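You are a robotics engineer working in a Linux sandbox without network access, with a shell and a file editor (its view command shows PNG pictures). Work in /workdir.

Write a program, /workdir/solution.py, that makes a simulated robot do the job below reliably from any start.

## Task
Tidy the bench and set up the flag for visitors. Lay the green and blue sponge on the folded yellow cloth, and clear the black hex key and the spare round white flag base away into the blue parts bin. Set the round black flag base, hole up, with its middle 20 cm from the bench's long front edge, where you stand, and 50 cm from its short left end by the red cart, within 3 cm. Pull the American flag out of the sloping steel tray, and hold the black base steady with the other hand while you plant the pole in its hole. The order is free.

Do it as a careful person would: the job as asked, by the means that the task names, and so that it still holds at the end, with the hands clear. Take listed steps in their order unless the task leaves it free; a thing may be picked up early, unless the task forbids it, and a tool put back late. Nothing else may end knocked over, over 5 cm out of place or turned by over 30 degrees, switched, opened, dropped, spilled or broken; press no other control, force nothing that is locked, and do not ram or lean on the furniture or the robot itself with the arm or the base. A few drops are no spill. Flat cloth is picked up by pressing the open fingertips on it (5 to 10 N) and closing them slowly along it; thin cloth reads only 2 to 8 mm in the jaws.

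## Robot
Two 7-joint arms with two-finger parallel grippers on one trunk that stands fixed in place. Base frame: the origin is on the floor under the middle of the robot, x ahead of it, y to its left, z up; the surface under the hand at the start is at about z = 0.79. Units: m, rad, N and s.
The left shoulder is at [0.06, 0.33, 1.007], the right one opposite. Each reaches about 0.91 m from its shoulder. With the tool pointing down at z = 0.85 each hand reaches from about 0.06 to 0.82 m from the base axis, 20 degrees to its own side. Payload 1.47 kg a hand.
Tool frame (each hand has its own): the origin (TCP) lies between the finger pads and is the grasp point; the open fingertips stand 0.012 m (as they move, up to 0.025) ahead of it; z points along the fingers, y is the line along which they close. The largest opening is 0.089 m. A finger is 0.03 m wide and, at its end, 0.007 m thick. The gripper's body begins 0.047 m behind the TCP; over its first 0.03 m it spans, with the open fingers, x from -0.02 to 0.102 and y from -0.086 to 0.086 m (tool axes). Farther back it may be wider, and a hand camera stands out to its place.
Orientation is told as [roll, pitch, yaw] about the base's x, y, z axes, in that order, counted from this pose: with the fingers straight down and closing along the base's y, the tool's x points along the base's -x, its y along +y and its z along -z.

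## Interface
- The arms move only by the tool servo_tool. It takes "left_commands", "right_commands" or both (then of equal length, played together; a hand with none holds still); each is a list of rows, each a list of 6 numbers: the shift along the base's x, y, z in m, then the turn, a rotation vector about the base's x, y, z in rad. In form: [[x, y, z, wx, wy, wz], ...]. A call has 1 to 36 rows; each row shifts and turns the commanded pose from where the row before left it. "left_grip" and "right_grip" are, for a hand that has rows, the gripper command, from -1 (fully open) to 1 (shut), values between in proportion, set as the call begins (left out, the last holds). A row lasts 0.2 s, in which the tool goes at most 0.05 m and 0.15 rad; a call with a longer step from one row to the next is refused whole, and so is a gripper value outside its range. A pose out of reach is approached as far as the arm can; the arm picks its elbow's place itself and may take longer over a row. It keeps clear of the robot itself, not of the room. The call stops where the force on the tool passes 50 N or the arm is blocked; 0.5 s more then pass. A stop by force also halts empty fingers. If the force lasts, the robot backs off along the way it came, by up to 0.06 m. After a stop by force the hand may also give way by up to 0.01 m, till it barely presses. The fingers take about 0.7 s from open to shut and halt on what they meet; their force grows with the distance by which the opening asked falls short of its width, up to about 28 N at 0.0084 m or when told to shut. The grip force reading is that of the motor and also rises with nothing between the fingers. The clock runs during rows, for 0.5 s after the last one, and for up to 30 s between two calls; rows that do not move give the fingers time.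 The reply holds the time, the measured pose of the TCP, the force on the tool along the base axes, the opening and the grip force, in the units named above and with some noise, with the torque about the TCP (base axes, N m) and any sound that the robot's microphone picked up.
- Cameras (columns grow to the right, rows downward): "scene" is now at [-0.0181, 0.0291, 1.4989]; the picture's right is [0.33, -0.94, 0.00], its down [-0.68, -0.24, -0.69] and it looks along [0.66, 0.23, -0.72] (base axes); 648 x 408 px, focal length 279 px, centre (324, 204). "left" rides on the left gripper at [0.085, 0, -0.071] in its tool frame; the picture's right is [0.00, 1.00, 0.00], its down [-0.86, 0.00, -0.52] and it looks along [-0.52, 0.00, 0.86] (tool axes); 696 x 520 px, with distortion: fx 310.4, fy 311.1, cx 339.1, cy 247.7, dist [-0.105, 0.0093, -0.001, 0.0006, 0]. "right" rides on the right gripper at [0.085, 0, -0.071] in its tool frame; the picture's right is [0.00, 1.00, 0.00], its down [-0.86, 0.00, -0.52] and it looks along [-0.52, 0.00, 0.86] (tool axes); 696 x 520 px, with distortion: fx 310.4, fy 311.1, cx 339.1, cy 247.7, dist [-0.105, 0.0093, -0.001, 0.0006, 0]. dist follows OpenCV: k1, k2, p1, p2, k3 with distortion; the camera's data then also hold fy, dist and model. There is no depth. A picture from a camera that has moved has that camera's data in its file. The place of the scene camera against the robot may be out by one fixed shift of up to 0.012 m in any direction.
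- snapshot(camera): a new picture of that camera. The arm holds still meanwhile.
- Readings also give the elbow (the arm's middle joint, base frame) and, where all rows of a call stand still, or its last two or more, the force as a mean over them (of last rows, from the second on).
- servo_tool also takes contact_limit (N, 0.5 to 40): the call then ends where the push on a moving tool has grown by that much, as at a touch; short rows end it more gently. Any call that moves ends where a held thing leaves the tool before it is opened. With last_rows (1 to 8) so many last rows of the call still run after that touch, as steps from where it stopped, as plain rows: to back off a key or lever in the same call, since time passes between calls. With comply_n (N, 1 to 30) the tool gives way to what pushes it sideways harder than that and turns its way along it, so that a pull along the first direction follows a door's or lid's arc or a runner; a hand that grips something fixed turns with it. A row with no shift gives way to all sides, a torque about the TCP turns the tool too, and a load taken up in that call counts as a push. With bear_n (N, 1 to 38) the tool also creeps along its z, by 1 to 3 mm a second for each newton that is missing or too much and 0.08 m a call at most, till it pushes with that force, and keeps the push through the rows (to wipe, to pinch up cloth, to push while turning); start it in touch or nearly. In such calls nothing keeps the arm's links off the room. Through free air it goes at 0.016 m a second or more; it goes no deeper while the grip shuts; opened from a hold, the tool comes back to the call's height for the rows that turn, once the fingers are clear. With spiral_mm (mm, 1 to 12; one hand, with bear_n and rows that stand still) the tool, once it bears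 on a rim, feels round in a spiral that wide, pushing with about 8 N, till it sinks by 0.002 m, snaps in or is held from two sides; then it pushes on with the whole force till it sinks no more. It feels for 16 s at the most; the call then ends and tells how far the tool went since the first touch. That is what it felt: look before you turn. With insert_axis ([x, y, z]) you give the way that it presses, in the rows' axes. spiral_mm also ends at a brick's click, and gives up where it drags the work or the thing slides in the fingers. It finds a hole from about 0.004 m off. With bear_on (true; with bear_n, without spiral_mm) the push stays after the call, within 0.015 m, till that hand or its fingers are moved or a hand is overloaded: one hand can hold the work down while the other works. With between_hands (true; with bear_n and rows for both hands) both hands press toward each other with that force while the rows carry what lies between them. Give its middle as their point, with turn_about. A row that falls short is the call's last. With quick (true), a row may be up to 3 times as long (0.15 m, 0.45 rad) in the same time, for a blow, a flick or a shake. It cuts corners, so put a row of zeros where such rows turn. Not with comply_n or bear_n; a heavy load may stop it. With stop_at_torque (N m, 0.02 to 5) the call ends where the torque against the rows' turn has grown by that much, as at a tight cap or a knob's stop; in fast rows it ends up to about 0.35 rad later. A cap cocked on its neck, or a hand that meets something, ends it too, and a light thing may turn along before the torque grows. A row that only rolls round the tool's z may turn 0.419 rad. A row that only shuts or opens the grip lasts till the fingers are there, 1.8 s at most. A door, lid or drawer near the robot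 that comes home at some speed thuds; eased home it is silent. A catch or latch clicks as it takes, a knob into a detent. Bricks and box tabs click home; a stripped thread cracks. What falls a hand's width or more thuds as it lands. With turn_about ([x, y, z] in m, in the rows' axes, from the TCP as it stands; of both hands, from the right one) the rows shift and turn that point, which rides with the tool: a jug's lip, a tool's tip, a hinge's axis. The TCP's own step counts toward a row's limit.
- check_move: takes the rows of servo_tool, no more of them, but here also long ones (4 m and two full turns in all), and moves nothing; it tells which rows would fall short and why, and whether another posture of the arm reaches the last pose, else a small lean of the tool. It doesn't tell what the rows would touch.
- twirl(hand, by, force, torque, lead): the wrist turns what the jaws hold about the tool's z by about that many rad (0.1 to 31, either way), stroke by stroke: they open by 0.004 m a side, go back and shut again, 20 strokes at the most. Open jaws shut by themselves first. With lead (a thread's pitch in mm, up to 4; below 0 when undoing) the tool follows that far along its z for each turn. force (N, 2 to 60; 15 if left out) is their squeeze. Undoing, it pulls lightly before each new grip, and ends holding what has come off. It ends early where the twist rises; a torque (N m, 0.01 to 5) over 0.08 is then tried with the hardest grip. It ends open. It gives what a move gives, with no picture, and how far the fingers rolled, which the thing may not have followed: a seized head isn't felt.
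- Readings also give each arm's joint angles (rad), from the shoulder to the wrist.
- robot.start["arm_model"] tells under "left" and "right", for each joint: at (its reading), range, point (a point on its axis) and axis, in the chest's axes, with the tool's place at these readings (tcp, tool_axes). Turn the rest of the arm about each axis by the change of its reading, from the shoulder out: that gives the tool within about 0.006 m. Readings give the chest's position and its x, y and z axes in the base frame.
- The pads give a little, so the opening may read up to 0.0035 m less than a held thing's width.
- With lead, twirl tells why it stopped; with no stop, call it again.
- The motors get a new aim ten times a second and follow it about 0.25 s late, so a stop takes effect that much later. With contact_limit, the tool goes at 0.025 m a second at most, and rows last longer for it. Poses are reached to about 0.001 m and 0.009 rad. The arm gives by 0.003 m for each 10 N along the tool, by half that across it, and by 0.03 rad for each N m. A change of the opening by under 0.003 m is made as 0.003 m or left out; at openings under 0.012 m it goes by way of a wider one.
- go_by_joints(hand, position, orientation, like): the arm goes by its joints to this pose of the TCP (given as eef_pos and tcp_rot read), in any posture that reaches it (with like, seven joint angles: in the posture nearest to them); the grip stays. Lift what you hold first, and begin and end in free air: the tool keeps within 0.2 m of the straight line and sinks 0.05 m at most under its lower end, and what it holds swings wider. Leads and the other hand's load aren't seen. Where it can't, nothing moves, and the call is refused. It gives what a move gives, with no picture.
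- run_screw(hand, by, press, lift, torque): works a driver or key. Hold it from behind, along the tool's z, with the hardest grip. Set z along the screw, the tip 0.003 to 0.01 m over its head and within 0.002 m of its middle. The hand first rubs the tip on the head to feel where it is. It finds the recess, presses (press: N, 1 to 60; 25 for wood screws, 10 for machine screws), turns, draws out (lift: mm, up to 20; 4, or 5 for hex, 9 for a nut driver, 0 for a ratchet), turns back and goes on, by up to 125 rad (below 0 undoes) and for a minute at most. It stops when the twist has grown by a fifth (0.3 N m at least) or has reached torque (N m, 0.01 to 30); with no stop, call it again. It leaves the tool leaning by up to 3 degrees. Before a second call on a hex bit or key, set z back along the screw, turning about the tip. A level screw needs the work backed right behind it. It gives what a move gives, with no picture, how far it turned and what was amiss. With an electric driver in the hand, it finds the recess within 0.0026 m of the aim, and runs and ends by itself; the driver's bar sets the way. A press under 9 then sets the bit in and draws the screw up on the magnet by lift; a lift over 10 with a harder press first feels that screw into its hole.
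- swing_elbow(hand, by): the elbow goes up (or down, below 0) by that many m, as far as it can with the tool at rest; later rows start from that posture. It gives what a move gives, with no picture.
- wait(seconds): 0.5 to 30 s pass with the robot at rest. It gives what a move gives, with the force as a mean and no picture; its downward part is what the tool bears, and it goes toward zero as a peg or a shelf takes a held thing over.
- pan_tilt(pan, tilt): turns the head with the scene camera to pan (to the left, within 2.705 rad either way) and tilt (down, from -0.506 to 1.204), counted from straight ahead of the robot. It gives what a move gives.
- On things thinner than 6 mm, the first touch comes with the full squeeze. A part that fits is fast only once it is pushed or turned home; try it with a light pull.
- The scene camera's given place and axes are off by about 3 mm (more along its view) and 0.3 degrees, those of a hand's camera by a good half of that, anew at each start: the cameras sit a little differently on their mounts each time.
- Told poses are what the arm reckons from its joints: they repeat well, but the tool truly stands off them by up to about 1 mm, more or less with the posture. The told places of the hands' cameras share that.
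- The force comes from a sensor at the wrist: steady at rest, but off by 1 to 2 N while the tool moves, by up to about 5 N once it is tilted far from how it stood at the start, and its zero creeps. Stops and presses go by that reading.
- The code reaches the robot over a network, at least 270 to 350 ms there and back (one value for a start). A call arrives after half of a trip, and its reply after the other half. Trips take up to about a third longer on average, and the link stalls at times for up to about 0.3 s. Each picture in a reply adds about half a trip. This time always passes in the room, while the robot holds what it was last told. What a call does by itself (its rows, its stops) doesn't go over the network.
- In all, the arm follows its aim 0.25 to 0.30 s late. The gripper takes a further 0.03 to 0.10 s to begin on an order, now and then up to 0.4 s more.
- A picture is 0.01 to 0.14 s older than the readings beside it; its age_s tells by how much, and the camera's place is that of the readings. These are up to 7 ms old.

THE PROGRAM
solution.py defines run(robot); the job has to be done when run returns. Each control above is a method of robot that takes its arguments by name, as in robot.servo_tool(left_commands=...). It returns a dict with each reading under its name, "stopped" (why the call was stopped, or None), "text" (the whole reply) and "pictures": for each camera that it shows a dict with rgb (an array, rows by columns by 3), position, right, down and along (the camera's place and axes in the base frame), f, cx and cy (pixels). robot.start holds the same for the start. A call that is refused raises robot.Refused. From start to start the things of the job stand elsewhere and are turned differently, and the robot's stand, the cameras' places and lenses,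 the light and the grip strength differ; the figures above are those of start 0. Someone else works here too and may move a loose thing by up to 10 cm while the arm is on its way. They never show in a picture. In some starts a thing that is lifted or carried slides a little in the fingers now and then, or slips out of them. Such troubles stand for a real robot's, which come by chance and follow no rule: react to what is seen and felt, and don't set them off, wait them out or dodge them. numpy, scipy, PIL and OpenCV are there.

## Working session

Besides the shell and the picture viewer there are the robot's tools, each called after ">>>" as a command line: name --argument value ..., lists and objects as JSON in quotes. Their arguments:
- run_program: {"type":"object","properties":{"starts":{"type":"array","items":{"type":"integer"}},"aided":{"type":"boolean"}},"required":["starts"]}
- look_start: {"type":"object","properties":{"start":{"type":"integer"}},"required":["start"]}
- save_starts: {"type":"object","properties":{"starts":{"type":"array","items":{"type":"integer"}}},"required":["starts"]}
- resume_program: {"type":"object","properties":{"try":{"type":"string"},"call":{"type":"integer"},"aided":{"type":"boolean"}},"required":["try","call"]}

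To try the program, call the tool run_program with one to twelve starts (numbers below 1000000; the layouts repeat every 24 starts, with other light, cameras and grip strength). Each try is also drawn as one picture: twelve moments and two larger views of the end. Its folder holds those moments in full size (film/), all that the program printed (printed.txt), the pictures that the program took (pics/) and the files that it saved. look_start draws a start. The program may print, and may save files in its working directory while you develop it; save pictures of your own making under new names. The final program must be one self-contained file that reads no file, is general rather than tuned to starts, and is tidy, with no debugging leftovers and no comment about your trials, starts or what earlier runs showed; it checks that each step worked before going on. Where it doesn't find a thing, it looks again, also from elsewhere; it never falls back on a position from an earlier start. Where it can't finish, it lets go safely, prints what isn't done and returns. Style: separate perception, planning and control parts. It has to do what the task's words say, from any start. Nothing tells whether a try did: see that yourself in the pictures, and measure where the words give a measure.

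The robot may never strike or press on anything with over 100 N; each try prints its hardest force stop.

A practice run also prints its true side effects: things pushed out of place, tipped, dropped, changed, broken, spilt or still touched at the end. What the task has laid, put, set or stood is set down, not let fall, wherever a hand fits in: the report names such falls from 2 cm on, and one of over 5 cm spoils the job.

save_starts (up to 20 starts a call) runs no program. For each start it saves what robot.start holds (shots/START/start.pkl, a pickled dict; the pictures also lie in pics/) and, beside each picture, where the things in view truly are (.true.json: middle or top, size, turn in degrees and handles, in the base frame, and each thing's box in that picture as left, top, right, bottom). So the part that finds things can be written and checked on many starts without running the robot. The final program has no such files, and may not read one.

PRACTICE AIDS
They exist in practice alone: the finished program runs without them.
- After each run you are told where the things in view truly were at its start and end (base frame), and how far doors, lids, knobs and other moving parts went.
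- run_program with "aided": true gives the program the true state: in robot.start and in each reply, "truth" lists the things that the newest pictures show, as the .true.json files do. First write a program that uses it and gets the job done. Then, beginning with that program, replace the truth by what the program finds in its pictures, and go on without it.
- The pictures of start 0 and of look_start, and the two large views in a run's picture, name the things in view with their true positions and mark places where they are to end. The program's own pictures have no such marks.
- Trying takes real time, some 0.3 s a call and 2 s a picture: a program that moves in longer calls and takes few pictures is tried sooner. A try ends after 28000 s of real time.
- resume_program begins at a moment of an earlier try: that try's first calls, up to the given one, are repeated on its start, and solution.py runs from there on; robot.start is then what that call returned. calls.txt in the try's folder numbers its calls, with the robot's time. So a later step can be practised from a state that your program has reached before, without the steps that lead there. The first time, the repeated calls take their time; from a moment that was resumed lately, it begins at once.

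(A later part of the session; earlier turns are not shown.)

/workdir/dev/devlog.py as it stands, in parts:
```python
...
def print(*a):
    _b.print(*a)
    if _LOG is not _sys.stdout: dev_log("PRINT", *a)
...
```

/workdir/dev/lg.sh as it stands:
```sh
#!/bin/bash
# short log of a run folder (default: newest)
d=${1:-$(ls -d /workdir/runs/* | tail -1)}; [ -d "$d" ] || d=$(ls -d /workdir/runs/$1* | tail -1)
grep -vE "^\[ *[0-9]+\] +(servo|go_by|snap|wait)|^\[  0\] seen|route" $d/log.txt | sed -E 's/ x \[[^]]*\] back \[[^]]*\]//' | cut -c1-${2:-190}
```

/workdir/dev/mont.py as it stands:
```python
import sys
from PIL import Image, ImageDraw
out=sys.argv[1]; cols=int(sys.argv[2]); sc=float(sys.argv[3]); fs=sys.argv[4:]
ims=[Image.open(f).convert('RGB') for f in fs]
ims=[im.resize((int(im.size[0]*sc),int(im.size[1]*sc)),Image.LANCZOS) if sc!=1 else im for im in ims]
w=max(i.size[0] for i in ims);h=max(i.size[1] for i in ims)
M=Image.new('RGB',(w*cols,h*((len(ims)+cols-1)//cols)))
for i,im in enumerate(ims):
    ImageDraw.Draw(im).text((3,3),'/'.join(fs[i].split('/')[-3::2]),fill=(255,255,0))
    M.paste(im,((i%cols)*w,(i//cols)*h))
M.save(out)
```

>>> run_program --starts '[312,313,314,315,316,317,318,319,320,321,322,323]' --aided true

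```text
start 312: the program ran to its end; ended at 397 s after 168 calls; force stops 0; side effects: none; picture: runs/062_start312/film.png
truly, at the start (base frame, m): sponge middle [0.713, 0.174, 0.806]; folded cleaning cloth middle [0.478, 0.298, 0.8], turned -106.0 degrees; flag desk stand middle [0.668, 0.011, 0.806], turned 26.0 degrees; demo bench top [0.69, -0.16, 0.79], turned -90.0 degrees; small american flag middle [0.778, 0.282, 1.081], turned 124.0 degrees; black stand's hole top [0.668, 0.011, 0.797], turned 26.0 degrees; flag desk stand middle [0.651, 0.325, 0.806], turned -115.0 degrees; parts bin middle [0.361, 0.103, 0.822], turned -3.0 degrees; hex key middle [0.622, 0.125, 0.792], turned 82.0 degrees; bolt middle [0.346, 0.104, 0.803], turned 87.0 degrees; nut middle [0.382, 0.082, 0.798], turned 87.0 degrees; washer middle [0.384, 0.127, 0.795], turned 87.0 degrees
truly, at the end (base frame, m): sponge middle [0.48, 0.299, 0.826]; folded cleaning cloth middle [0.478, 0.298, 0.8], turned -106.0 degrees; flag desk stand middle [0.515, 0.022, 0.806], turned 68.0 degrees; demo bench top [0.69, -0.16, 0.79], turned -90.0 degrees; small american flag middle [0.52, 0.023, 0.937], turned 50.0 degrees; black stand's hole top [0.515, 0.022, 0.797], turned 68.0 degrees; flag desk stand middle [0.365, 0.098, 0.822], turned 161.0 degrees; parts bin middle [0.361, 0.103, 0.822], turned -3.0 degrees; hex key middle [0.348, 0.097, 0.796], turned 85.0 degrees
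truly, parts that move: kitchen scale tare button slides from 0 (shut) to 2 (open) mm: -0 at the start, -0 to -0 on the way, -0 at the end; button slides from 0 (shut) to 2 (open) mm: -0 at the start, -0 to -0 on the way, -0 at the end; turntable plate turns from 0 (shut) to 360 (open) degrees: 0 at the start, 0 to 0 on the way, 0 at the end
The bench is tidy and the flag stands.

start 313: the program ran to its end; ended at 378 s after 152 calls; force stops 0; side effects: none; picture: runs/062_start313/film.png
truly, at the start (base frame, m): sponge middle [0.764, 0.03, 0.806]; folded cleaning cloth middle [0.442, 0.288, 0.8], turned 21.0 degrees; flag desk stand middle [0.644, -0.125, 0.806], turned 175.0 degrees; demo bench top [0.69, -0.26, 0.79], turned -90.0 degrees; small american flag middle [0.778, 0.182, 1.081], turned 124.0 degrees; black stand's hole top [0.644, -0.125, 0.797], turned 175.0 degrees; flag desk stand middle [0.661, 0.286, 0.806], turned -117.0 degrees; parts bin middle [0.378, -0.139, 0.822], turned 100.0 degrees; hex key middle [0.502, 0.089, 0.792], turned 34.0 degrees; bolt middle [0.381, -0.154, 0.803], turned -170.0 degrees; nut middle [0.394, -0.114, 0.798], turned -170.0 degrees; washer middle [0.349, -0.122, 0.795], turned -170.0 degrees
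truly, at the end (base frame, m): sponge middle [0.444, 0.287, 0.826]; folded cleaning cloth middle [0.442, 0.288, 0.8], turned 21.0 degrees; flag desk stand middle [0.515, -0.073, 0.806], turned -164.0 degrees; demo bench top [0.69, -0.26, 0.79], turned -90.0 degrees; small american flag middle [0.519, -0.069, 0.937], turned 79.0 degrees; black stand's hole top [0.515, -0.073, 0.797], turned -164.0 degrees; flag desk stand middle [0.382, -0.137, 0.822], turned 176.0 degrees; parts bin middle [0.378, -0.139, 0.822], turned 100.0 degrees
truly, parts that move: kitchen scale tare button slides from 0 (shut) to 2 (open) mm: -0 at the start, -0 to -0 on the way, -0 at the end
The bench is tidy and the flag stands.

start 314: the program ran to its end; ended at 389 s after 172 calls; force stops 0; side effects: none; picture: runs/062_start314/film.png
truly, at the start (base frame, m): sponge middle [0.746, 0.301, 0.806]; folded cleaning cloth middle [0.396, 0.611, 0.8], turned -44.0 degrees; flag desk stand middle [0.514, 0.139, 0.806], turned 178.0 degrees; demo bench top [0.59, 0.04, 0.79], turned -90.0 degrees; small american flag middle [0.678, 0.482, 1.081], turned 124.0 degrees; black stand's hole top [0.514, 0.139, 0.797], turned 178.0 degrees; flag desk stand middle [0.542, 0.59, 0.806], turned 16.0 degrees; parts bin middle [0.298, 0.402, 0.822], turned 107.0 degrees; hex key middle [0.539, 0.44, 0.792], turned 49.0 degrees; locating pin middle [0.548, 0.018, 0.845], turned -90.0 degrees; locating pin middle [0.548, 0.0, 0.845], turned -90.0 degrees; locating pin middle [0.548, -0.018, 0.845], turned -90.0 degrees; locating pin middle [0.548, -0.036, 0.845], turned -90.0 degrees
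truly, at the end (base frame, m): sponge middle [0.395, 0.607, 0.826]; folded cleaning cloth middle [0.396, 0.611, 0.8], turned -44.0 degrees; flag desk stand middle [0.419, 0.223, 0.806], turned -163.0 degrees; demo bench top [0.59, 0.04, 0.79], turned -90.0 degrees; small american flag middle [0.423, 0.224, 0.937], turned 77.0 degrees; black stand's hole top [0.419, 0.223, 0.797], turned -163.0 degrees; flag desk stand middle [0.305, 0.412, 0.822], turned -40.0 degrees; parts bin middle [0.298, 0.402, 0.822], turned 107.0 degrees; hex key middle [0.291, 0.417, 0.796], turned -164.0 degrees; small checkered flag middle [0.534, -0.577, 0.937], turned 90.0 degrees; flag cloth middle [0.576, -0.558, 0.968], its own corners [[0.535, -0.573, 0.949], [0.61, -0.535, 0.889], [0.617, -0.623, 0.94], [0.538, -0.57, 1.05]], 37% lying open; washer middle [0.268, 0.416, 0.795], turned -163.0 degrees; bolt middle [0.303, 0.384, 0.803], turned -157.0 degrees; flag cloth middle [0.468, 0.235, 0.968], its own corners [[0.424, 0.229, 0.949], [0.508, 0.253, 0.892], [0.5, 0.164, 0.941], [0.428, 0.23, 1.05]], 39% lying open; flag desk stand middle [0.53, -0.58, 0.806], turned -90.0 degrees
truly, parts that move: kitchen scale tare button slides from 0 (shut) to 2 (open) mm: -0 at the start, -0 to -0 on the way, -0 at the end; turntable plate turns from 0 (shut) to 360 (open) degrees: 0 at the start, 0 to 0 on the way, 0 at the end
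With the hex key: the left hand lost what it held.
The bench is tidy and the flag stands.

start 315: the program ran to its end; ended at 1025 s after 450 calls; force stops 0; side effects: none; picture: runs/062_start315/film.png
truly, at the start (base frame, m): sponge middle [0.727, 0.075, 0.806]; folded cleaning cloth middle [0.376, 0.312, 0.8], turned 99.0 degrees; flag desk stand middle [0.659, -0.134, 0.806], turned -98.0 degrees; demo bench top [0.69, -0.26, 0.79], turned -90.0 degrees; small american flag middle [0.778, 0.182, 1.081], turned 124.0 degrees; black stand's hole top [0.659, -0.134, 0.797], turned -98.0 degrees; flag desk stand middle [0.634, 0.204, 0.806], turned 108.0 degrees; parts bin middle [0.381, -0.134, 0.822], turned -100.0 degrees; hex key middle [0.446, 0.13, 0.792], turned 1.0 degrees; bolt middle [0.384, -0.119, 0.803], turned -10.0 degrees; nut middle [0.357, -0.152, 0.798], turned -10.0 degrees; washer middle [0.402, -0.16, 0.795], turned -10.0 degrees
truly, at the end (base frame, m): sponge middle [0.376, 0.308, 0.826]; folded cleaning cloth middle [0.376, 0.312, 0.8], turned 99.0 degrees; flag desk stand middle [0.516, -0.072, 0.806], turned -34.0 degrees; demo bench top [0.69, -0.26, 0.79], turned -90.0 degrees; small american flag middle [0.661, 0.026, 0.793], turned 0.0 degrees; black stand's hole top [0.516, -0.072, 0.797], turned -34.0 degrees; flag desk stand middle [0.375, -0.141, 0.821], turned 108.0 degrees; parts bin middle [0.381, -0.134, 0.822], turned -100.0 degrees; hex key middle [0.377, -0.122, 0.796], turned -12.0 degrees
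truly, parts that move: kitchen scale tare button slides from 0 (shut) to 2 (open) mm: -0 at the start, -0 to -0 on the way, -0 at the end; button slides from 0 (shut) to 2 (open) mm: -0 at the start, -0 to -0 on the way, -0 at the end; turntable plate turns from 0 (shut) to 360 (open) degrees: 0 at the start, 0 to 0 on the way, 0 at the end
With the flag: the black base has moved.
With the flag: the pole does not sit in the hand as it should.
With the flag: the pole does not sit in the hand as it should.
With the flag: the pole does not sit in the hand as it should.
With the flag: the pole does not sit in the hand as it should.
With the flag: the pole does not sit in the hand as it should.
With the flag: the pole does not sit in the hand as it should.
With the flag: the flag's cloth could not be pinched up.
With the flag: the pole does not sit in the hand as it should.
With the flag: the pole does not sit in the hand as it should.
Not done: planting the flag (too many tries failed).

start 316: the program ran to its end; ended at 364 s after 161 calls; force stops 0; side effects: none; picture: runs/062_start316/film.png
truly, at the start (base frame, m): sponge middle [0.759, 0.254, 0.806]; folded cleaning cloth middle [0.435, 0.469, 0.8], turned 15.0 degrees; flag desk stand middle [0.668, 0.124, 0.806], turned 108.0 degrees; demo bench top [0.74, -0.01, 0.79], turned -90.0 degrees; small american flag middle [0.828, 0.432, 1.081], turned 124.0 degrees; black stand's hole top [0.668, 0.124, 0.797], turned 108.0 degrees; flag desk stand middle [0.659, 0.533, 0.806], turned -128.0 degrees; parts bin middle [0.433, 0.309, 0.822], turned 91.0 degrees; hex key middle [0.628, 0.398, 0.792], turned 97.0 degrees
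truly, at the end (base frame, m): sponge middle [0.435, 0.47, 0.826]; folded cleaning cloth middle [0.435, 0.469, 0.8], turned 15.0 degrees; flag desk stand middle [0.561, 0.175, 0.806], turned 67.0 degrees; demo bench top [0.74, -0.01, 0.79], turned -90.0 degrees; small american flag middle [0.566, 0.177, 0.937], turned 89.0 degrees; black stand's hole top [0.561, 0.175, 0.797], turned 67.0 degrees; flag desk stand middle [0.437, 0.316, 0.821], turned 159.0 degrees; parts bin middle [0.433, 0.309, 0.822], turned 91.0 degrees; hex key middle [0.442, 0.321, 0.796], turned 1.0 degrees; small checkered flag middle [0.684, -0.627, 0.937], turned 90.0 degrees; flag cloth middle [0.726, -0.608, 0.968], its own corners [[0.685, -0.623, 0.949], [0.759, -0.585, 0.889], [0.766, -0.673, 0.94], [0.688, -0.62, 1.05]], 37% lying open; washer middle [0.408, 0.33, 0.795], turned -179.0 degrees
truly, parts that move: button slides from 0 (shut) to 2 (open) mm: -0 at the start, -0 to -0 on the way, -0 at the end; turntable plate turns from 0 (shut) to 360 (open) degrees: 0 at the start, 0 to 0 on the way, 0 at the end; kitchen scale tare button slides from 0 (shut) to 2 (open) mm: -0 at the start, -0 to -0 on the way, -0 at the end
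The bench is tidy and the flag stands.

start 317: the program ran to its end; ended at 1009 s after 467 calls; force stops 0; side effects: stand black tipped; picture: runs/062_start317/film.png
truly, at the start (base frame, m): sponge middle [0.801, 0.194, 0.806]; folded cleaning cloth middle [0.32, 0.571, 0.8], turned -135.0 degrees; flag desk stand middle [0.615, 0.18, 0.806], turned -90.0 degrees; demo bench top [0.64, -0.01, 0.79], turned -90.0 degrees; small american flag middle [0.728, 0.432, 1.081], turned 124.0 degrees; black stand's hole top [0.615, 0.18, 0.797], turned -90.0 degrees; flag desk stand middle [0.585, 0.483, 0.806], turned 170.0 degrees; parts bin middle [0.338, 0.239, 0.822], turned 159.0 degrees; hex key middle [0.475, 0.512, 0.792], turned -124.0 degrees; small checkered flag middle [0.584, -0.627, 0.937], turned 90.0 degrees; flag cloth middle [0.626, -0.608, 0.968], its own corners [[0.585, -0.623, 0.949], [0.659, -0.585, 0.889], [0.666, -0.673, 0.94], [0.588, -0.62, 1.05]], 37% lying open
truly, at the end (base frame, m): sponge middle [0.318, 0.567, 0.826]; folded cleaning cloth middle [0.32, 0.571, 0.8], turned -135.0 degrees; flag desk stand middle [0.437, 0.005, 0.806], turned -40.0 degrees; demo bench top [0.64, -0.01, 0.79], turned -90.0 degrees; small american flag middle [0.728, 0.432, 1.081], turned 125.0 degrees; black stand's hole top [0.442, 0.001, 0.812], turned -40.0 degrees; flag desk stand middle [0.339, 0.244, 0.822], turned 72.0 degrees; parts bin middle [0.338, 0.239, 0.822], turned 159.0 degrees; hex key middle [0.353, 0.234, 0.796], turned -111.0 degrees; small checkered flag middle [0.584, -0.627, 0.937], turned 90.0 degrees; flag cloth middle [0.626, -0.608, 0.968], its own corners [[0.585, -0.623, 0.949], [0.659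, -0.585, 0.889], [0.666, -0.673, 0.94], [0.588, -0.62, 1.05]], 37% lying open; flag cloth middle [0.747, 0.491, 1.105], its own corners [[0.726, 0.439, 1.092], [0.757, 0.53, 1.024], [0.83, 0.496, 1.088], [0.726, 0.464, 1.189]], 35% lying open; flag desk stand middle [0.58, -0.63, 0.806], turned -90.0 degrees
truly, parts that move: button slides from 0 (shut) to 2 (open) mm: -0 at the start, -0 to -0 on the way, -0 at the end; turntable plate turns from 0 (shut) to 360 (open) degrees: 0 at the start, 0 to 0 on the way, 0 at the end; kitchen scale tare button slides from 0 (shut) to 2 (open) mm: -0 at the start, -0 to -0 on the way, -0 at the end
With the black base: the left hand lost what it held.
With the black base: it slides out of the left hand.
Not done: setting the black base in its place (too many tries failed).
Not done: planting the flag (too many tries failed).

start 318: the program ran to its end; ended at 494 s after 206 calls; force stops 0; side effects: none; picture: runs/062_start318/film.png
truly, at the start (base frame, m): sponge middle [0.605, 0.168, 0.806]; folded cleaning cloth middle [0.459, 0.422, 0.8], turned -150.0 degrees; flag desk stand middle [0.636, 0.053, 0.806], turned 107.0 degrees; demo bench top [0.69, -0.16, 0.79], turned -90.0 degrees; small american flag middle [0.778, 0.282, 1.081], turned 124.0 degrees; black stand's hole top [0.636, 0.053, 0.797], turned 107.0 degrees; flag desk stand middle [0.664, 0.318, 0.806], turned -55.0 degrees; parts bin middle [0.374, 0.156, 0.822], turned 143.0 degrees; hex key middle [0.512, 0.24, 0.792], turned -91.0 degrees
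truly, at the end (base frame, m): sponge middle [0.463, 0.42, 0.826]; folded cleaning cloth middle [0.459, 0.422, 0.8], turned -150.0 degrees; flag desk stand middle [0.516, 0.029, 0.806], turned 114.0 degrees; demo bench top [0.69, -0.16, 0.79], turned -90.0 degrees; small american flag middle [0.522, 0.026, 0.937], turned 79.0 degrees; black stand's hole top [0.516, 0.029, 0.797], turned 114.0 degrees; flag desk stand middle [0.377, 0.158, 0.823], turned -67.0 degrees; parts bin middle [0.374, 0.156, 0.822], turned 143.0 degrees; hex key middle [0.387, 0.147, 0.796], turned -126.0 degrees
truly, parts that move: kitchen scale tare button slides from 0 (shut) to 2 (open) mm: -0 at the start, -0 to -0 on the way, -0 at the end; turntable plate turns from 0 (shut) to 360 (open) degrees: 0 at the start, 0 to 0 on the way, 0 at the end
With the black base: the left hand lost what it held.
With the flag: the pole does not sit in the hand as it should.
The bench is tidy and the flag stands.

start 319: the program ran to its end; ended at 394 s after 169 calls; force stops 0; side effects: none; picture: runs/062_start319/film.png
truly, at the start (base frame, m): sponge middle [0.519, -0.001, 0.806]; folded cleaning cloth middle [0.401, 0.459, 0.8], turned 130.0 degrees; flag desk stand middle [0.693, -0.032, 0.806], turned -90.0 degrees; demo bench top [0.69, -0.16, 0.79], turned -90.0 degrees; small american flag middle [0.778, 0.282, 1.081], turned 124.0 degrees; black stand's hole top [0.693, -0.032, 0.797], turned -90.0 degrees; flag desk stand middle [0.682, 0.376, 0.806], turned 116.0 degrees; parts bin middle [0.368, 0.019, 0.822], turned 11.0 degrees; hex key middle [0.403, 0.304, 0.792], turned 95.0 degrees; bolt middle [0.353, 0.016, 0.803], turned 101.0 degrees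; nut middle [0.394, 0.004, 0.798], turned 101.0 degrees; washer middle [0.385, 0.048, 0.795], turned 101.0 degrees
truly, at the end (base frame, m): sponge middle [0.398, 0.455, 0.826]; folded cleaning cloth middle [0.401, 0.459, 0.8], turned 130.0 degrees; flag desk stand middle [0.518, 0.024, 0.806], turned -111.0 degrees; demo bench top [0.69, -0.16, 0.79], turned -90.0 degrees; small american flag middle [0.524, 0.027, 0.937], turned 48.0 degrees; black stand's hole top [0.518, 0.024, 0.797], turned -111.0 degrees; flag desk stand middle [0.378, 0.017, 0.82], turned 39.0 degrees; parts bin middle [0.368, 0.019, 0.822], turned 11.0 degrees; hex key middle [0.356, 0.017, 0.796], turned 101.0 degrees
truly, parts that move: button slides from 0 (shut) to 2 (open) mm: -0 at the start, -0 to -0 on the way, -0 at the end; turntable plate turns from 0 (shut) to 360 (open) degrees: 0 at the start, 0 to 0 on the way, 0 at the end; kitchen scale tare button slides from 0 (shut) to 2 (open) mm: -0 at the start, -0 to -0 on the way, -0 at the end
The bench is tidy and the flag stands.

start 320: the program ran to its end; ended at 390 s after 167 calls; force stops 0; side effects: none; picture: runs/062_start320/film.png
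truly, at the start (base frame, m): sponge middle [0.772, -0.124, 0.806]; folded cleaning cloth middle [0.381, 0.254, 0.8], turned 37.0 degrees; flag desk stand middle [0.64, -0.162, 0.806], turned -66.0 degrees; demo bench top [0.69, -0.26, 0.79], turned -90.0 degrees; small american flag middle [0.778, 0.182, 1.081], turned 124.0 degrees; black stand's hole top [0.64, -0.162, 0.797], turned -66.0 degrees; flag desk stand middle [0.639, 0.269, 0.806], turned 9.0 degrees; parts bin middle [0.376, -0.089, 0.822], turned 8.0 degrees; hex key middle [0.718, 0.137, 0.792], turned 162.0 degrees
truly, at the end (base frame, m): sponge middle [0.382, 0.256, 0.826]; folded cleaning cloth middle [0.381, 0.254, 0.8], turned 37.0 degrees; flag desk stand middle [0.517, -0.073, 0.806], turned -71.0 degrees; demo bench top [0.69, -0.26, 0.79], turned -90.0 degrees; small american flag middle [0.521, -0.07, 0.937], turned 78.0 degrees; black stand's hole top [0.517, -0.073, 0.797], turned -71.0 degrees; flag desk stand middle [0.385, -0.09, 0.821], turned -55.0 degrees; parts bin middle [0.376, -0.089, 0.822], turned 8.0 degrees; hex key middle [0.363, -0.094, 0.796], turned 97.0 degrees
truly, parts that move: turntable plate turns from 0 (shut) to 360 (open) degrees: 0 at the start, 0 to 0 on the way, 0 at the end; kitchen scale tare button slides from 0 (shut) to 2 (open) mm: -0 at the start, -0 to -0 on the way, -0 at the end
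The bench is tidy and the flag stands.

start 321: the program ran to its end; ended at 423 s after 176 calls; force stops 0; side effects: sponge tipped; picture: runs/062_start321/film.png
truly, at the start (base frame, m): sponge middle [0.783, 0.025, 0.806]; folded cleaning cloth middle [0.533, 0.395, 0.8], turned -147.0 degrees; flag desk stand middle [0.613, -0.084, 0.806], turned -86.0 degrees; demo bench top [0.64, -0.21, 0.79], turned -90.0 degrees; small american flag middle [0.728, 0.232, 1.081], turned 124.0 degrees; black stand's hole top [0.613, -0.084, 0.797], turned -86.0 degrees; flag desk stand middle [0.58, 0.252, 0.806], turned -90.0 degrees; parts bin middle [0.354, -0.173, 0.822], turned -63.0 degrees; hex key middle [0.37, 0.24, 0.792], turned 73.0 degrees; flag cloth middle [0.747, 0.291, 1.105], its own corners [[0.725, 0.239, 1.092], [0.757, 0.33, 1.024], [0.829, 0.296, 1.088], [0.726, 0.264, 1.189]], 35% lying open
truly, at the end (base frame, m): sponge middle [0.542, 0.393, 0.843]; folded cleaning cloth middle [0.533, 0.395, 0.8], turned -147.0 degrees; flag desk stand middle [0.466, -0.024, 0.806], turned -85.0 degrees; demo bench top [0.64, -0.21, 0.79], turned -90.0 degrees; small american flag middle [0.47, -0.019, 0.937], turned 90.0 degrees; black stand's hole top [0.466, -0.024, 0.797], turned -85.0 degrees; flag desk stand middle [0.355, -0.178, 0.821], turned 158.0 degrees; parts bin middle [0.354, -0.173, 0.822], turned -63.0 degrees; hex key middle [0.344, -0.165, 0.796], turned 28.0 degrees
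truly, parts that move: kitchen scale tare button slides from 0 (shut) to 2 (open) mm: -0 at the start, -0 to -0 on the way, -0 at the end
With the sponge: the left hand lost what it held.
The bench is tidy and the flag stands.

start 322: the program ran to its end; ended at 365 s after 153 calls; force stops 0; side effects: none; picture: runs/062_start322/film.png
truly, at the start (base frame, m): sponge middle [0.811, 0.125, 0.806]; folded cleaning cloth middle [0.52, 0.355, 0.8], turned -28.0 degrees; flag desk stand middle [0.747, -0.161, 0.806], turned -82.0 degrees; demo bench top [0.79, -0.26, 0.79], turned -90.0 degrees; small american flag middle [0.878, 0.182, 1.081], turned 124.0 degrees; black stand's hole top [0.747, -0.161, 0.797], turned -82.0 degrees; flag desk stand middle [0.784, 0.282, 0.806], turned 85.0 degrees; parts bin middle [0.505, -0.05, 0.822], turned -4.0 degrees; hex key middle [0.637, 0.077, 0.792], turned -90.0 degrees
truly, at the end (base frame, m): sponge middle [0.523, 0.358, 0.826]; folded cleaning cloth middle [0.52, 0.355, 0.8], turned -28.0 degrees; flag desk stand middle [0.619, -0.072, 0.806], turned 25.0 degrees; demo bench top [0.79, -0.26, 0.79], turned -90.0 degrees; small american flag middle [0.621, -0.066, 0.937], turned 111.0 degrees; black stand's hole top [0.619, -0.072, 0.797], turned 25.0 degrees; flag desk stand middle [0.513, -0.057, 0.822], turned 69.0 degrees; parts bin middle [0.505, -0.05, 0.822], turned -4.0 degrees; hex key middle [0.528, -0.061, 0.798], turned -95.0 degrees
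truly, parts that move: turntable plate turns from 0 (shut) to 360 (open) degrees: 0 at the start, 0 to 0 on the way, 0 at the end; kitchen scale tare button slides from 0 (shut) to 2 (open) mm: -0 at the start, -0 to -0 on the way, -0 at the end
The bench is tidy and the flag stands.

start 323: the program ran to its end; ended at 373 s after 163 calls; force stops 0; side effects: none; picture: runs/062_start323/film.png
truly, at the start (base frame, m): sponge middle [0.572, -0.157, 0.806]; folded cleaning cloth middle [0.4, 0.344, 0.8], turned 58.0 degrees; flag desk stand middle [0.562, 0.082, 0.806], turned 74.0 degrees; demo bench top [0.64, -0.21, 0.79], turned -90.0 degrees; small american flag middle [0.728, 0.232, 1.081], turned 124.0 degrees; black stand's hole top [0.562, 0.082, 0.797], turned 74.0 degrees; flag desk stand middle [0.607, 0.329, 0.806], turned 49.0 degrees; parts bin middle [0.318, -0.091, 0.822], turned 37.0 degrees; hex key middle [0.662, 0.03, 0.792], turned -61.0 degrees; nut middle [0.348, -0.094, 0.798], turned 127.0 degrees; bolt middle [0.306, -0.1, 0.803], turned 127.0 degrees; washer middle [0.321, -0.058, 0.795], turned 127.0 degrees
truly, at the end (base frame, m): sponge middle [0.398, 0.346, 0.826]; folded cleaning cloth middle [0.4, 0.344, 0.8], turned 58.0 degrees; flag desk stand middle [0.465, -0.028, 0.806], turned 17.0 degrees; demo bench top [0.64, -0.21, 0.79], turned -90.0 degrees; small american flag middle [0.468, -0.023, 0.937], turned 87.0 degrees; black stand's hole top [0.465, -0.028, 0.797], turned 17.0 degrees; flag desk stand middle [0.32, -0.095, 0.822], turned -68.0 degrees; parts bin middle [0.318, -0.091, 0.822], turned 37.0 degrees; hex key middle [0.334, -0.086, 0.796], turned -53.0 degrees
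truly, parts that move: kitchen scale tare button slides from 0 (shut) to 2 (open) mm: -0 at the start, -0 to -0 on the way, -0 at the end; button slides from 0 (shut) to 2 (open) mm: -0 at the start, -0 to -0 on the way, -0 at the end
The bench is tidy and the flag stands.
```

```bash
cd /workdir; dev/lg.sh 062_start315 170 | grep -vE "fallen fit|None None" | sed -n '/PLAN pole/,$p' | head -90
```

```text
[148] PLAN pole left  cost 0.75 [0.7704 0.1729 1.052 ] z [ 0.71  0.02 -0.7 ] q [ 0.05  0.18  0.23  1.82 -0.59  0.44 -2.07]
[151] pole line rival 0.0 0.0511 0.51 seen 0.1 off 0.0002 slope 0.009
[155] PLAN steady right  cost 0.33 [ 0.5192 -0.0753  0.837 ] z [-0.37  0.63 -0.68] q [ 0.11  0.48 -0.02  1.66  0.74  1.46  0.87]
[155] PLAN plant left  cost 2.28 [ 0.5103 -0.0707  0.9033] z [ 0.7  -0.25 -0.67] q [ 0.25 -0.18  0.54  2.4  -1.13  0.28 -1.67]
[160] seen black None
[160] rate black 0.0
[160] seen black None
[163] seen black None
[165] seen black None
[168] seen black [ 0.5197 -0.0697  0.79  ] yaw 0 q 0.69 None err [3.7 2.3] tyaw -34.0 tilt 0
[169] PRINT With the flag: the black base has moved.
[169] PLAN steady right  cost 0.49 [ 0.5212 -0.0723  0.837 ] z [-0.37  0.63 -0.68] q [ 0.12  0.49 -0.02  1.65  0.74  1.46  0.88]
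[169] PLAN plant left  cost 2.31 [ 0.5123 -0.0677  0.9033] z [ 0.7  -0.25 -0.67] q [ 0.25 -0.18  0.52  2.41 -1.13  0.27 -1.68]
[176] seen black None
[179] pole line rival 0.0011 0.0457 0.69 seen 0.066 off 0.0005 slope -0.01
[179] pole line rival 0.0 -0.001 -0.04 seen 0.021 off 0.0308 slope 0.089
[179] pole held [ 0.5204 -0.0693  0.8819] [-0.0029  0.0016  1.    ] centre [ 0.52   -0.0691  1.0209] truth ([0.519, -0.069, 1.019], 1) [0.516, -0.072, 0.797]
[180] PRINT With the flag: the pole does not sit in the hand as it should.
[182] pole line rival 0.0 0.0004 0.01 seen 0.07 off -0.0002 slope 0.034
[182] pole line rival 0.0 0.001 0.02 seen 0.045 off -0.0231 slope -0.211
[182] pole line rival 0.0 -0.0024 -0.08 seen 0.029 off -0.0264 slope -0.204
[182] pole line rival 0.0 -1e-04 -0.0 seen 0.049 off 0.02 slope 0.343
[182] pole line rival 0.0 -0.0017 -0.05 seen 0.031 off -0.0254 slope -0.047
[182] pole line rival 0.0 -0.0018 -0.04 seen 0.04 off 0.0245 slope -0.052
[182] pole line rival 0.0 -0.0009 -0.02 seen 0.046 off -0.0218 slope -0.322
[182] pole line rival 0.0 1e-04 0.11 seen -0.001 off 0.0262 slope 0.036
[182] pole line rival 0.0 -0.0025 -0.05 seen 0.049 off -0.0246 slope -0.044
[182] pole line rival 0.0 -0.0014 -0.02 seen 0.07 off -0.0045 slope -0.132
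[182] pole line rival 0.0 0.0004 0.01 seen 0.05 off -0.0231 slope 0.146
[184] pole line rival 0.0 -0.0027 -0.06 seen 0.044 off 0.0236 slope 0.132
[184] pole line rival 0.0 0.0002 0.34 seen -0.002 off 0.0257 slope -0.019
[184] pole line rival 0.0 0.0015 0.06 seen 0.024 off 0.0279 slope 0.293
[184] pole line rival 0.0 1e-04 0.12 seen -0.001 off 0.0267 slope 0.049
[184] pole line rival 0.0 0.002 0.1 seen 0.021 off -0.0297 slope -0.307
[184] pole line rival 0.0 1e-04 0.19 seen -0.001 off -0.0272 slope -0.049
[184] pole line rival 0.0 0.0014 0.02 seen 0.07 off -0.0004 slope -0.337
[184] pole line rival 0.0022 0.0034 0.07 seen 0.048 off 0.0242 slope 0.039
[184] pole line rival 0.0 -0.0005 -0.01 seen 0.07 off 0.0027 slope -0.161
[184] pole line rival 0.0012 0.0047 0.11 seen 0.041 off 0.0234 slope -0.227
[184] pole line rival 0.0 0.0015 0.02 seen 0.07 off 0.0036 slope 0.104
[186] pole line rival 0.0 0.0059 0.08 seen 0.07 off -0.0064 slope 0.029
[186] pole line rival 0.0 0.0062 0.09 seen 0.07 off 0.0113 slope -0.251
[186] pole line rival 0.0 0.0033 0.08 seen 0.041 off -0.0237 slope 0.257
[186] pole line rival 0.0 -0.0002 -0.01 seen 0.028 off -0.0263 slope 0.146
[186] pole line rival 0.0 -0.0005 -0.03 seen 0.021 off -0.0258 slope 0.042
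[186] pole line rival 0.0 0.0 0.0 seen 0.023 off -0.0258 slope -0.046
[186] pole line rival 0.0 0.0015 0.02 seen 0.07 off 0.0052 slope -0.234
[186] pole line rival 0.0045 0.0046 0.07 seen 0.07 off -0.0134 slope -0.002
[186] pole line rival 0.0002 0.004 0.06 seen 0.07 off -0.0061 slope 0.228
[186] pole line rival 0.0 -0.0002 -0.01 seen 0.028 off -0.0257 slope 0.065
[186] pole line rival 0.0 -0.0027 -0.04 seen 0.068 off 0.0131 slope 0.154
[189] pole line rival 0.0 0.0062 0.09 seen 0.07 off -0.0003 slope 0.021
[189] pole line rival 0.0038 0.0062 0.09 seen 0.07 off 0.0135 slope -0.192
[189] pole line rival 0.0025 0.0038 0.05 seen 0.07 off -0.014 slope 0.226
[189] pole line rival 0.001 0.0045 0.1 seen 0.045 off 0.022 slope 0.273
[189] pole line rival 0.0 0.0025 0.14 seen 0.018 off -0.0312 slope -0.343
[189] pole line rival 0.0 -0.0022 -0.07 seen 0.032 off 0.0251 slope -0.093
[189] pole line rival 0.0 -0.0012 -0.05 seen 0.024 off 0.0293 slope 0.397
[189] pole line rival 0.0 1e-04 0.23 seen -0.001 off -0.0266 slope 0.032
[189] pole line rival 0.0 0.0012 0.06 seen 0.02 off -0.0258 slope 0.034
[189] pole line rival 0.0 -0.0024 -0.03 seen 0.07 off 0.0144 slope -0.088
[189] pole line rival 0.0 -0.0014 -0.02 seen 0.07 off 0.014 slope 0.006
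[189] PLAN steady right  cost 0.49 [ 0.5212 -0.0723  0.837 ] z [-0.37  0.63 -0.68] q [ 0.12  0.49 -0.02  1.65  0.74  1.46  0.88]
[189] PLAN plant left  cost 2.05 [ 0.5121 -0.069   0.9033] z [ 0.73 -0.13 -0.67] q [ 0.36 -0.11  0.55  2.31 -1.12  0.54 -1.51]
[195] seen black None
[198] pole line rival 0.0006 0.0424 0.64 seen 0.066 off 0.0002 slope -0.007
[198] pole line rival 0.0 -0.0023 -0.09 seen 0.027 off 0.0298 slope 0.105
[198] pole held [ 0.52   -0.0699  0.8819] [-0.0025  0.0044  1.    ] centre [ 0.5196 -0.0693  1.0209] truth ([0.518, -0.07, 1.019], 1) [0.516, -0.072, 0.797]
[199] PRINT With the flag: the pole does not sit in the hand as it should.
[201] pole line rival 0.0 0.0024 0.03 seen 0.07 off -0.0003 slope -0.005
[201] pole line rival 0.0 0.0038 0.08 seen 0.049 off 0.0199 slope -0.339
[201] pole line rival 0.0004 0.0032 0.06 seen 0.052 off -0.02 slope 0.303
[201] pole line rival 0.0 -1e-04 -0.0 seen 0.03 off 0.0249 slope 0.024
[201] pole line rival 0.0 -0.0007 -0.04 seen 0.017 off 0.0265 slope -0.095
[201] pole line rival 0.0 -0.0023 -0.06 seen 0.039 off 0.0246 slope -0.046
[201] pole line rival 0.0 -0.0016 -0.08 seen 0.02 off -0.0301 slope 0.328
[201] pole line rival 0.0 -0.0012 -0.02 seen 0.07 off -0.0166 slope -0.073
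[201] pole line rival 0.0 -0.0013 -0.05 seen 0.027 off -0.0258 slope 0.071
[201] pole line rival 0.0 0.0002 0.05 seen 0.004 off -0.0266 slope 0.043
[201] pole line rival 0.0 0.0011 0.04 seen 0.024 off 0.0255 slope 0.072
[203] pole line rival 0.0 -0.0018 -0.06 seen 0.028 off 0.0275 slope 0.371
[203] pole line rival 0.0 0.0 0.07 seen -0.0 off -0.0295 slope -0.114
[203] pole line rival 0.0 0.0011 0.04 seen 0.024 off 0.0282 slope 0.317
[203] pole line rival 0.0 -0.0018 -0.07 seen 0.027 off -0.0281 slope -0.357
[203] pole line rival 0.0003 0.0055 0.13 seen 0.044 off -0.024 slope -0.143
[203] pole line rival 0.0 -0.0025 -0.12 seen 0.021 off 0.0296 slope 0.34
[203] pole line rival 0.0 0.0004 0.01 seen 0.07 off -0.0102 slope -0.023
[203] pole line rival 0.0 -0.0012 -0.06 seen 0.02 off -0.0282 slope 0.196
[203] pole line rival 0.0 1e-04 0.21 seen -0.001 off -0.0266 slope 0.032
[203] pole line rival 0.0 0.0029 0.07 seen 0.039 off 0.024 slope -0.18
```

```bash
cd /workdir; cat dev/show.py | head -30; python3 dev/show.py 062 315 0.9 2 160 178 179 182
```

```text
# montage of a run's pictures by call number: show.py RUN scale cols n1 n2 ...
import sys,glob,re,subprocess
run=glob.glob(f'/workdir/runs/{int(sys.argv[1]):03d}_*')
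run=[r for r in run if len(run)==1 or r.endswith('start'+sys.argv[2])][0]; args=sys.argv[3:] if len(glob.glob(f'/workdir/runs/{int(sys.argv[1]):03d}_*'))>1 else sys.argv[2:]
states=sorted(glob.glob(f'{run}/state_*.pkl')); pics=[p for p in sorted(glob.glob(f'{run}/pics/*.png'),key=lambda p:int(p.split('/')[-1].split('_')[0])) if not p.split('/')[-1].startswith('000')]
pics=pics[len(pics)-len(states):]; m={int(re.findall(r'(\d+)\.pkl',s)[0]):p for s,p in zip(states,pics)}
fs=[m[int(n)] for n in args[2:]]; print(fs)
subprocess.run(['python3','/workdir/dev/mont.py','/tmp/m.png',args[1],args[0]]+fs)
['/workdir/runs/062_start315/pics/197_right.png', '/workdir/runs/062_start315/pics/217_left.png', '/workdir/runs/062_start315/pics/218_right.png', '/workdir/runs/062_start315/pics/221_right.png']
```

View /tmp/m.png

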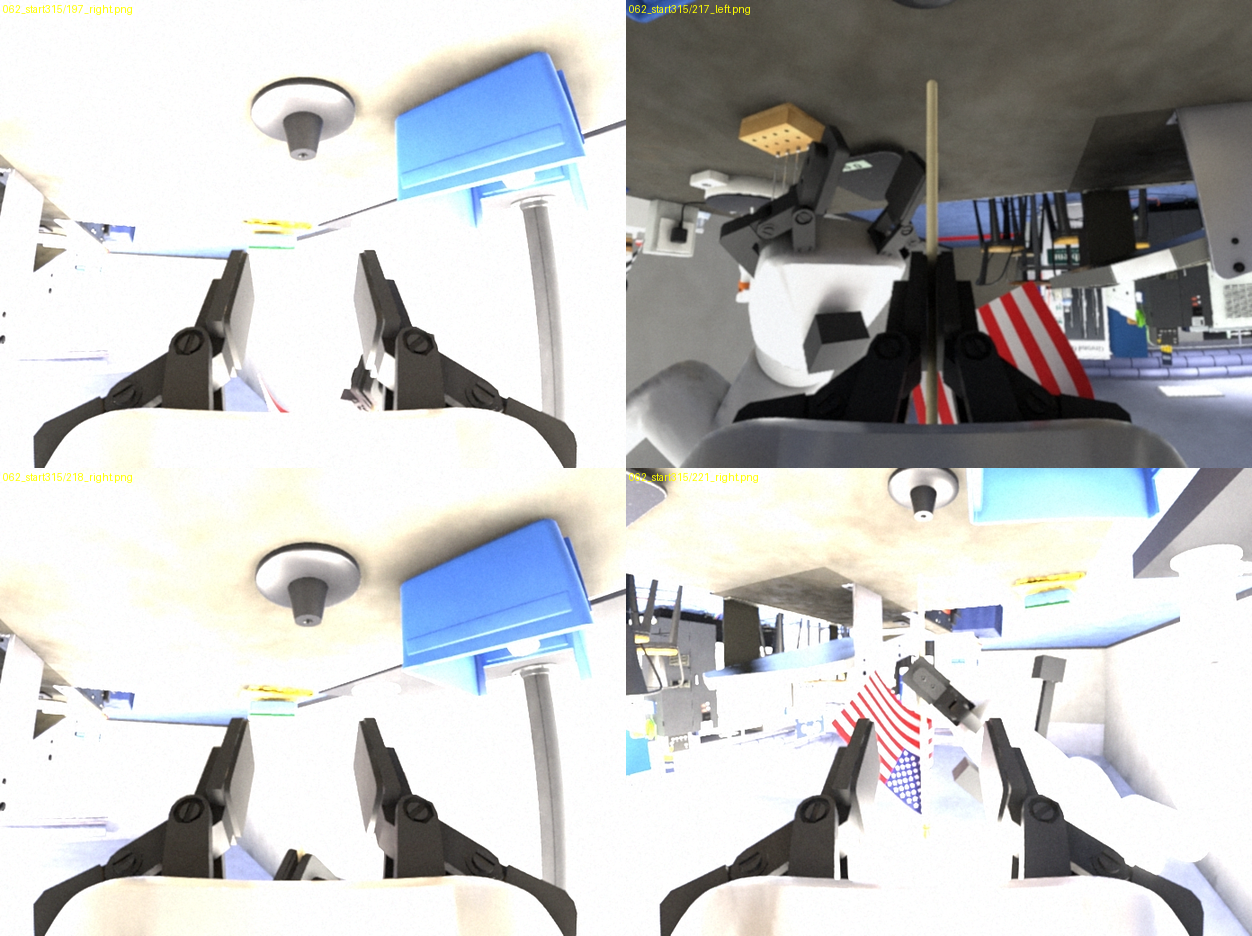

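```bash
cd /workdir; cat > /tmp/b.py <<'EOF'
import sys,glob,numpy as np
from PIL import Image
for run in sys.argv[1:]:
    for cam in ('right','left'):
        ps=sorted(glob.glob(f'{run}/pics/*_{cam}.png'),key=lambda p:int(p.split('/')[-1].split('_')[0]))
        print(run.split('/')[-1],cam,' '.join(f"{int(p.split('/')[-1].split('_')[0])}:{int(np.median(a))}/{int(100*(a.min(2)>=250).mean())}" for p in ps[:40] for a in [np.asarray(Image.open(p).convert('RGB'))[::4,::4]]))
EOF
python3 /tmp/b.py runs/062_start315 runs/061_start291; cat > /tmp/b2.py <<'EOF'
import glob,numpy as np
from PIL import Image
for run in sorted(glob.glob('/workdir/runs/0[3-6]*')):
    out=[]
    for cam in ('right','left'):
        ps=glob.glob(f'{run}/pics/*_{cam}.png')
        if len(ps)<8: continue
        s=[(np.asarray(Image.open(p).convert('RGB'))[::6,::6].min(2)>=250).mean() for p in ps[:40]]
        if max(s)>0.25: out.append(f"{cam} max {max(s):.2f} med {np.median(s):.2f}")
    if out: print(run.split('/')[-1],out)
EOF
python3 /tmp/b2.py
```

```text
062_start315 right 0:238/28 8:244/32 13:205/19 26:254/63 44:253/58 117:221/16 119:251/28 121:252/38 129:251/27 133:228/14 146:252/31 148:246/21 151:230/16 197:254/67 200:251/26 202:252/33 206:249/24 214:254/71 218:253/49 221:253/48 223:253/55 225:253/56 228:251/41 235:254/66 238:254/64 241:253/53 243:253/59 245:252/45 247:251/40 255:254/71 258:254/58 261:253/55 263:253/52 266:253/54 269:252/43 283:253/59 290:251/33 315:254/69 318:254/63 322:252/43
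062_start315 left 0:101/0 50:101/1 53:120/2 60:90/0 64:80/0 75:103/0 84:104/0 88:92/0 92:81/0 102:109/1 110:112/1 125:94/0 154:99/1 158:87/0 161:70/0 171:89/1 179:91/1 181:108/4 184:130/5 187:110/2 217:85/0 237:89/5 257:87/2 286:107/1 294:87/0 296:91/1 298:98/0 301:69/0 317:83/0 337:89/3 357:90/4 391:102/1 397:104/1 400:94/4 427:91/0 434:101/0 436:90/4 440:71/0 456:76/0 475:89/4
061_start291 right 0:108/1 81:82/0 85:110/3 101:89/0 149:118/0 153:108/0 156:93/0 163:90/0 167:88/0 171:96/0 176:93/0 180:106/2 184:94/0 188:90/0 206:125/2 213:94/3
061_start291 left 0:97/0 9:83/0 13:87/0 26:86/0 35:90/0 39:125/0 43:100/0 45:121/0 48:98/0 52:100/0 56:106/0 66:111/0 75:120/0 106:126/0 110:92/0 121:124/0 129:120/0 133:114/0 136:112/0 139:103/0 152:89/0 158:98/0 162:92/0 202:133/0 209:95/0
062_start315 ['right max 0.73 med 0.49']
```

```bash
cd /workdir; cat > /tmp/b3.py <<'EOF'
import glob,numpy as np
from PIL import Image
seen={}
for d in sorted(glob.glob('/workdir/shots/*'))+sorted(glob.glob('/workdir/runs/0*')):
    s=d.split('start')[-1].split('/')[-1]
    for cam in ('right','left','scene'):
        ps=glob.glob(f'{d}/pics/000_{cam}.png')
        if ps and (s,cam) not in seen:
            a=np.asarray(Image.open(ps[0]).convert('RGB'))[::4,::4]; seen[s,cam]=(int(np.median(a)),round(float((a.min(2)>=250).mean()),2))
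v=sorted((m,k) for k,m in seen.items() if k[1]!='scene')
print(len(v)); print(v[:12]); print(v[-16:]); print(np.percentile([x[0][0] for x in v],[1,5,25,50,75,95,99]))
v=sorted((m,k) for k,m in seen.items() if k[1]=='scene'); print(v[:4],v[-6:])
EOF
python3 /tmp/b3.py; sed -n 1,135p src/p2_perception.py
```

```text
312
[((66, 0.0), ('149', 'right')), ((67, 0.0), ('5', 'right')), ((68, 0.0), ('130', 'left')), ((73, 0.0), ('196', 'left')), ((73, 0.0), ('242', 'left')), ((73, 0.0), ('26', 'left')), ((73, 0.0), ('26', 'right')), ((73, 0.0), ('314', 'right')), ((73, 0.01), ('149', 'left')), ((74, 0.0), ('122', 'left')), ((74, 0.01), ('170', 'left')), ((75, 0.0), ('200', 'left'))]
[((121, 0.02), ('323', 'right')), ((122, 0.01), ('76', 'left')), ((122, 0.02), ('102', 'left')), ((123, 0.0), ('250', 'left')), ((123, 0.01), ('58', 'right')), ((123, 0.01), ('79', 'right')), ((123, 0.01), ('80', 'right')), ((125, 0.0), ('322', 'left')), ((125, 0.01), ('24', 'right')), ((125, 0.02), ('103', 'right')), ((126, 0.02), ('79', 'left')), ((130, 0.02), ('267', 'right')), ((131, 0.01), ('250', 'right')), ((132, 0.01), ('298', 'left')), ((136, 0.01), ('322', 'right')), ((238, 0.29), ('315', 'right'))]
[ 73.    77.    88.   100.   109.   121.   130.89]
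[((65, 0.0), ('170', 'scene')), ((69, 0.0), ('317', 'scene')), ((70, 0.0), ('101', 'scene')), ((70, 0.0), ('125', 'scene'))] [((116, 0.04), ('241', 'scene')), ((117, 0.03), ('145', 'scene')), ((119, 0.03), ('106', 'scene')), ((123, 0.05), ('226', 'scene')), ((126, 0.02), ('49', 'scene')), ((126, 0.04), ('34', 'scene'))]
# ======================================================================================
# Perception
# ======================================================================================

class View:
    """One picture with its camera, and which of its pixels nothing is known to hide."""
    COARSE = 4

    def __init__(self, picture, spheres=(), gains=1.0):
        rgb = np.float32(picture["rgb"] * gains)
        self.rgb = np.minimum(np.where(picture["rgb"] > 250, rgb.max(-1, keepdims=True), rgb), 255)
        self.position = np.asarray(picture["position"], float)
        u, _, vt = np.linalg.svd(np.array([picture[k] for k in ("right", "down", "along")], float))
        self.axes = u @ vt
        self.focal = np.array([picture["f"], picture.get("fy", picture["f"])], float)
        self.centre = np.array([picture["cx"], picture["cy"]], float) - 0.5
        self.dist = np.array(picture.get("dist", np.zeros(5)), float)
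        rows, cols = (np.arange(n // self.COARSE) * self.COARSE + 1.5 for n in self.rgb.shape[:2])
        self.coarse_rays = self.rays(np.stack(np.meshgrid(cols, rows), -1))
        self.clear = np.ones(self.coarse_rays.shape[:2], bool)
        self.hide(spheres)
        self.tone, self.glare = None, None

    def distort(self, xy):
        k1, k2, p1, p2, k3 = self.dist
        x, y = xy[..., 0], xy[..., 1]
        r2 = x * x + y * y
        gain = 1 + r2 * (k1 + r2 * (k2 + r2 * k3))
        return np.stack([x * gain + 2 * p1 * x * y + p2 * (r2 + 2 * x * x),
                         y * gain + p1 * (r2 + 2 * y * y) + 2 * p2 * x * y], -1)

    def rays(self, pixels):
        seen = (np.asarray(pixels, float) - self.centre) / self.focal
        xy = seen.copy()
        for _ in range(15):
            xy += seen - self.distort(xy)
        return unit(np.concatenate([xy, np.ones_like(xy[..., :1])], -1) @ self.axes)

    def project(self, points):
        local = (np.asarray(points, float) - self.position) @ self.axes.T
        xy = np.clip(local[..., :2] / np.maximum(local[..., 2:], 1e-3), -3, 3)
        pixels = self.distort(xy) * self.focal + self.centre
        return np.where(local[..., 2:] > 1e-3, pixels, -1e3)

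    def cast(self, points, z):
        """Where the lines of sight through these points meet the level z."""
        sight = np.asarray(points, float) - self.position
        return self.position + sight * (z - self.position[2]) / np.minimum(sight[..., 2:], -1e-4)

    def hide(self, spheres):
        for sphere in spheres:
            to = sphere[:3] - self.position
            if to @ to > sphere[3] ** 2:
                self.clear &= self.coarse_rays @ to < np.sqrt(to @ to - sphere[3] ** 2)

    def behind(self, solids):
        """A copy in which these solids, too, hide what lies behind them."""
        other = copy.copy(self)
        for planes in solids:
            rate = self.coarse_rays @ planes[:, :3].T + 1e-9
            hit = -(planes[:, :3] @ self.position + planes[:, 3]) / rate
            enter = np.where(rate < 0, hit, 0).max(-1)
            other.clear = other.clear & (enter > np.where(rate > 0, hit, np.inf).min(-1))
        return other

    def coarse(self, layers):
        return cv2.resize(layers, self.clear.shape[::-1], interpolation=cv2.INTER_AREA)

    def shows(self, on_bench):
        """Which coarse pixels have a clear line of sight to the bench."""
        return self.clear & on_bench(self.cast(self.position + self.coarse_rays, BENCH_Z))

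    def gains(self, on_bench):
        """The gains that undo the camera's colour cast: they give the bench's commonest colour its true value."""
        colours = self.coarse(self.rgb)[self.shows(on_bench)] + 1
        if len(colours) < 50:
            return 1.0
        colours = (colours / colours[:, 1:2])[::1 + len(colours) // 500]
        alike = np.abs(colours[:, None] / colours - 1).max(2) < 0.03
        return BENCH_COLOUR / np.median(colours[alike[np.argmax(alike.sum(1))]], axis=0)

    def balance(self, on_bench, solids=()):
        """Sets tone: log brightness, redness and blueness of each pixel against the bench, where these solids
        don't hide that; and glare: the brightness from which on a pixel is washed out."""
        tone = np.log(self.rgb + 8)
        tone = np.stack([tone.mean(-1), tone[..., 0] - tone[..., 1], tone[..., 2] - tone[..., 1]], -1)
        small, past = self.coarse(tone), self.behind(solids)
        grey = (past.clear & (np.abs(small[..., 1] - 0.02) < 0.16) & (np.abs(small[..., 2] + 0.08) < 0.2)
                & (small[..., 0] < np.log(185)))
        top = grey & past.shows(on_bench)
        chosen = top if top.sum() > 150 else grey
        neutral = np.median(small[chosen], axis=0) if chosen.any() else np.float32((4.6, 0.04, -0.12))
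        self.tone, self.glare = tone - neutral, np.log(230) - neutral[0]
        return self

    def sample(self, points):
        """Tone at a sheet (rows, columns, 3) of points, and which of them are in sight."""
        pixels = self.project(points).astype(np.float32)
        tone = cv2.remap(self.tone, pixels, None, cv2.INTER_LINEAR, borderMode=cv2.BORDER_REPLICATE)
        clear = cv2.remap(self.clear.astype(np.uint8), (pixels - 1.5) / self.COARSE, None, cv2.INTER_NEAREST)
        return tone, clear > 0

    def sees(self, points):
        return float(self.sample(np.reshape(points, (1, -1, 3)))[1].mean())


class Sheet:
    """A picture laid onto a plane, whose two axes run along the rows and the columns."""

    def __init__(self, view, corner, axes, size, step):
        self.view, self.corner, self.axes, self.step = view, corner, np.array(axes, float), step
        rows, cols = (np.arange(0, length, step) for length in size)
        self.points = corner + rows[:, None, None] * self.axes[0] + cols[None, :, None] * self.axes[1]
        tone, self.clear = view.sample(self.points)
        self.light, self.red, self.blue = (np.ascontiguousarray(tone[..., i]) for i in range(3))
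        self.tint = cv2.blur(self.blue - self.red, (3, 3))

    @classmethod
    def level(cls, view, area, z, step):
        """The level z over an area, without the parts that are seen too flatly."""
        sheet = cls(view, np.r_[area[0][:2], z], np.eye(3)[:2], area[1][:2] - area[0][:2], step)
        sheet.clear &= unit(view.position - sheet.points)[..., 2] > 0.3
        return sheet

    @classmethod
    def facing(cls, view, middle, along, size, step):
        """A plane through a point that holds the direction `along` and faces the camera."""
        axes = np.array([unit(along), unit(np.cross(along, middle - view.position))])
        return cls(view, middle - np.array(size) / 2 @ axes, axes, size, step)

    def cells(self, points):
        """Row and column in which points appear."""
        normal = np.cross(*self.axes)
        depth = (self.corner - self.view.position) @ normal
        sight = np.asarray(points, float) - self.view.position
```

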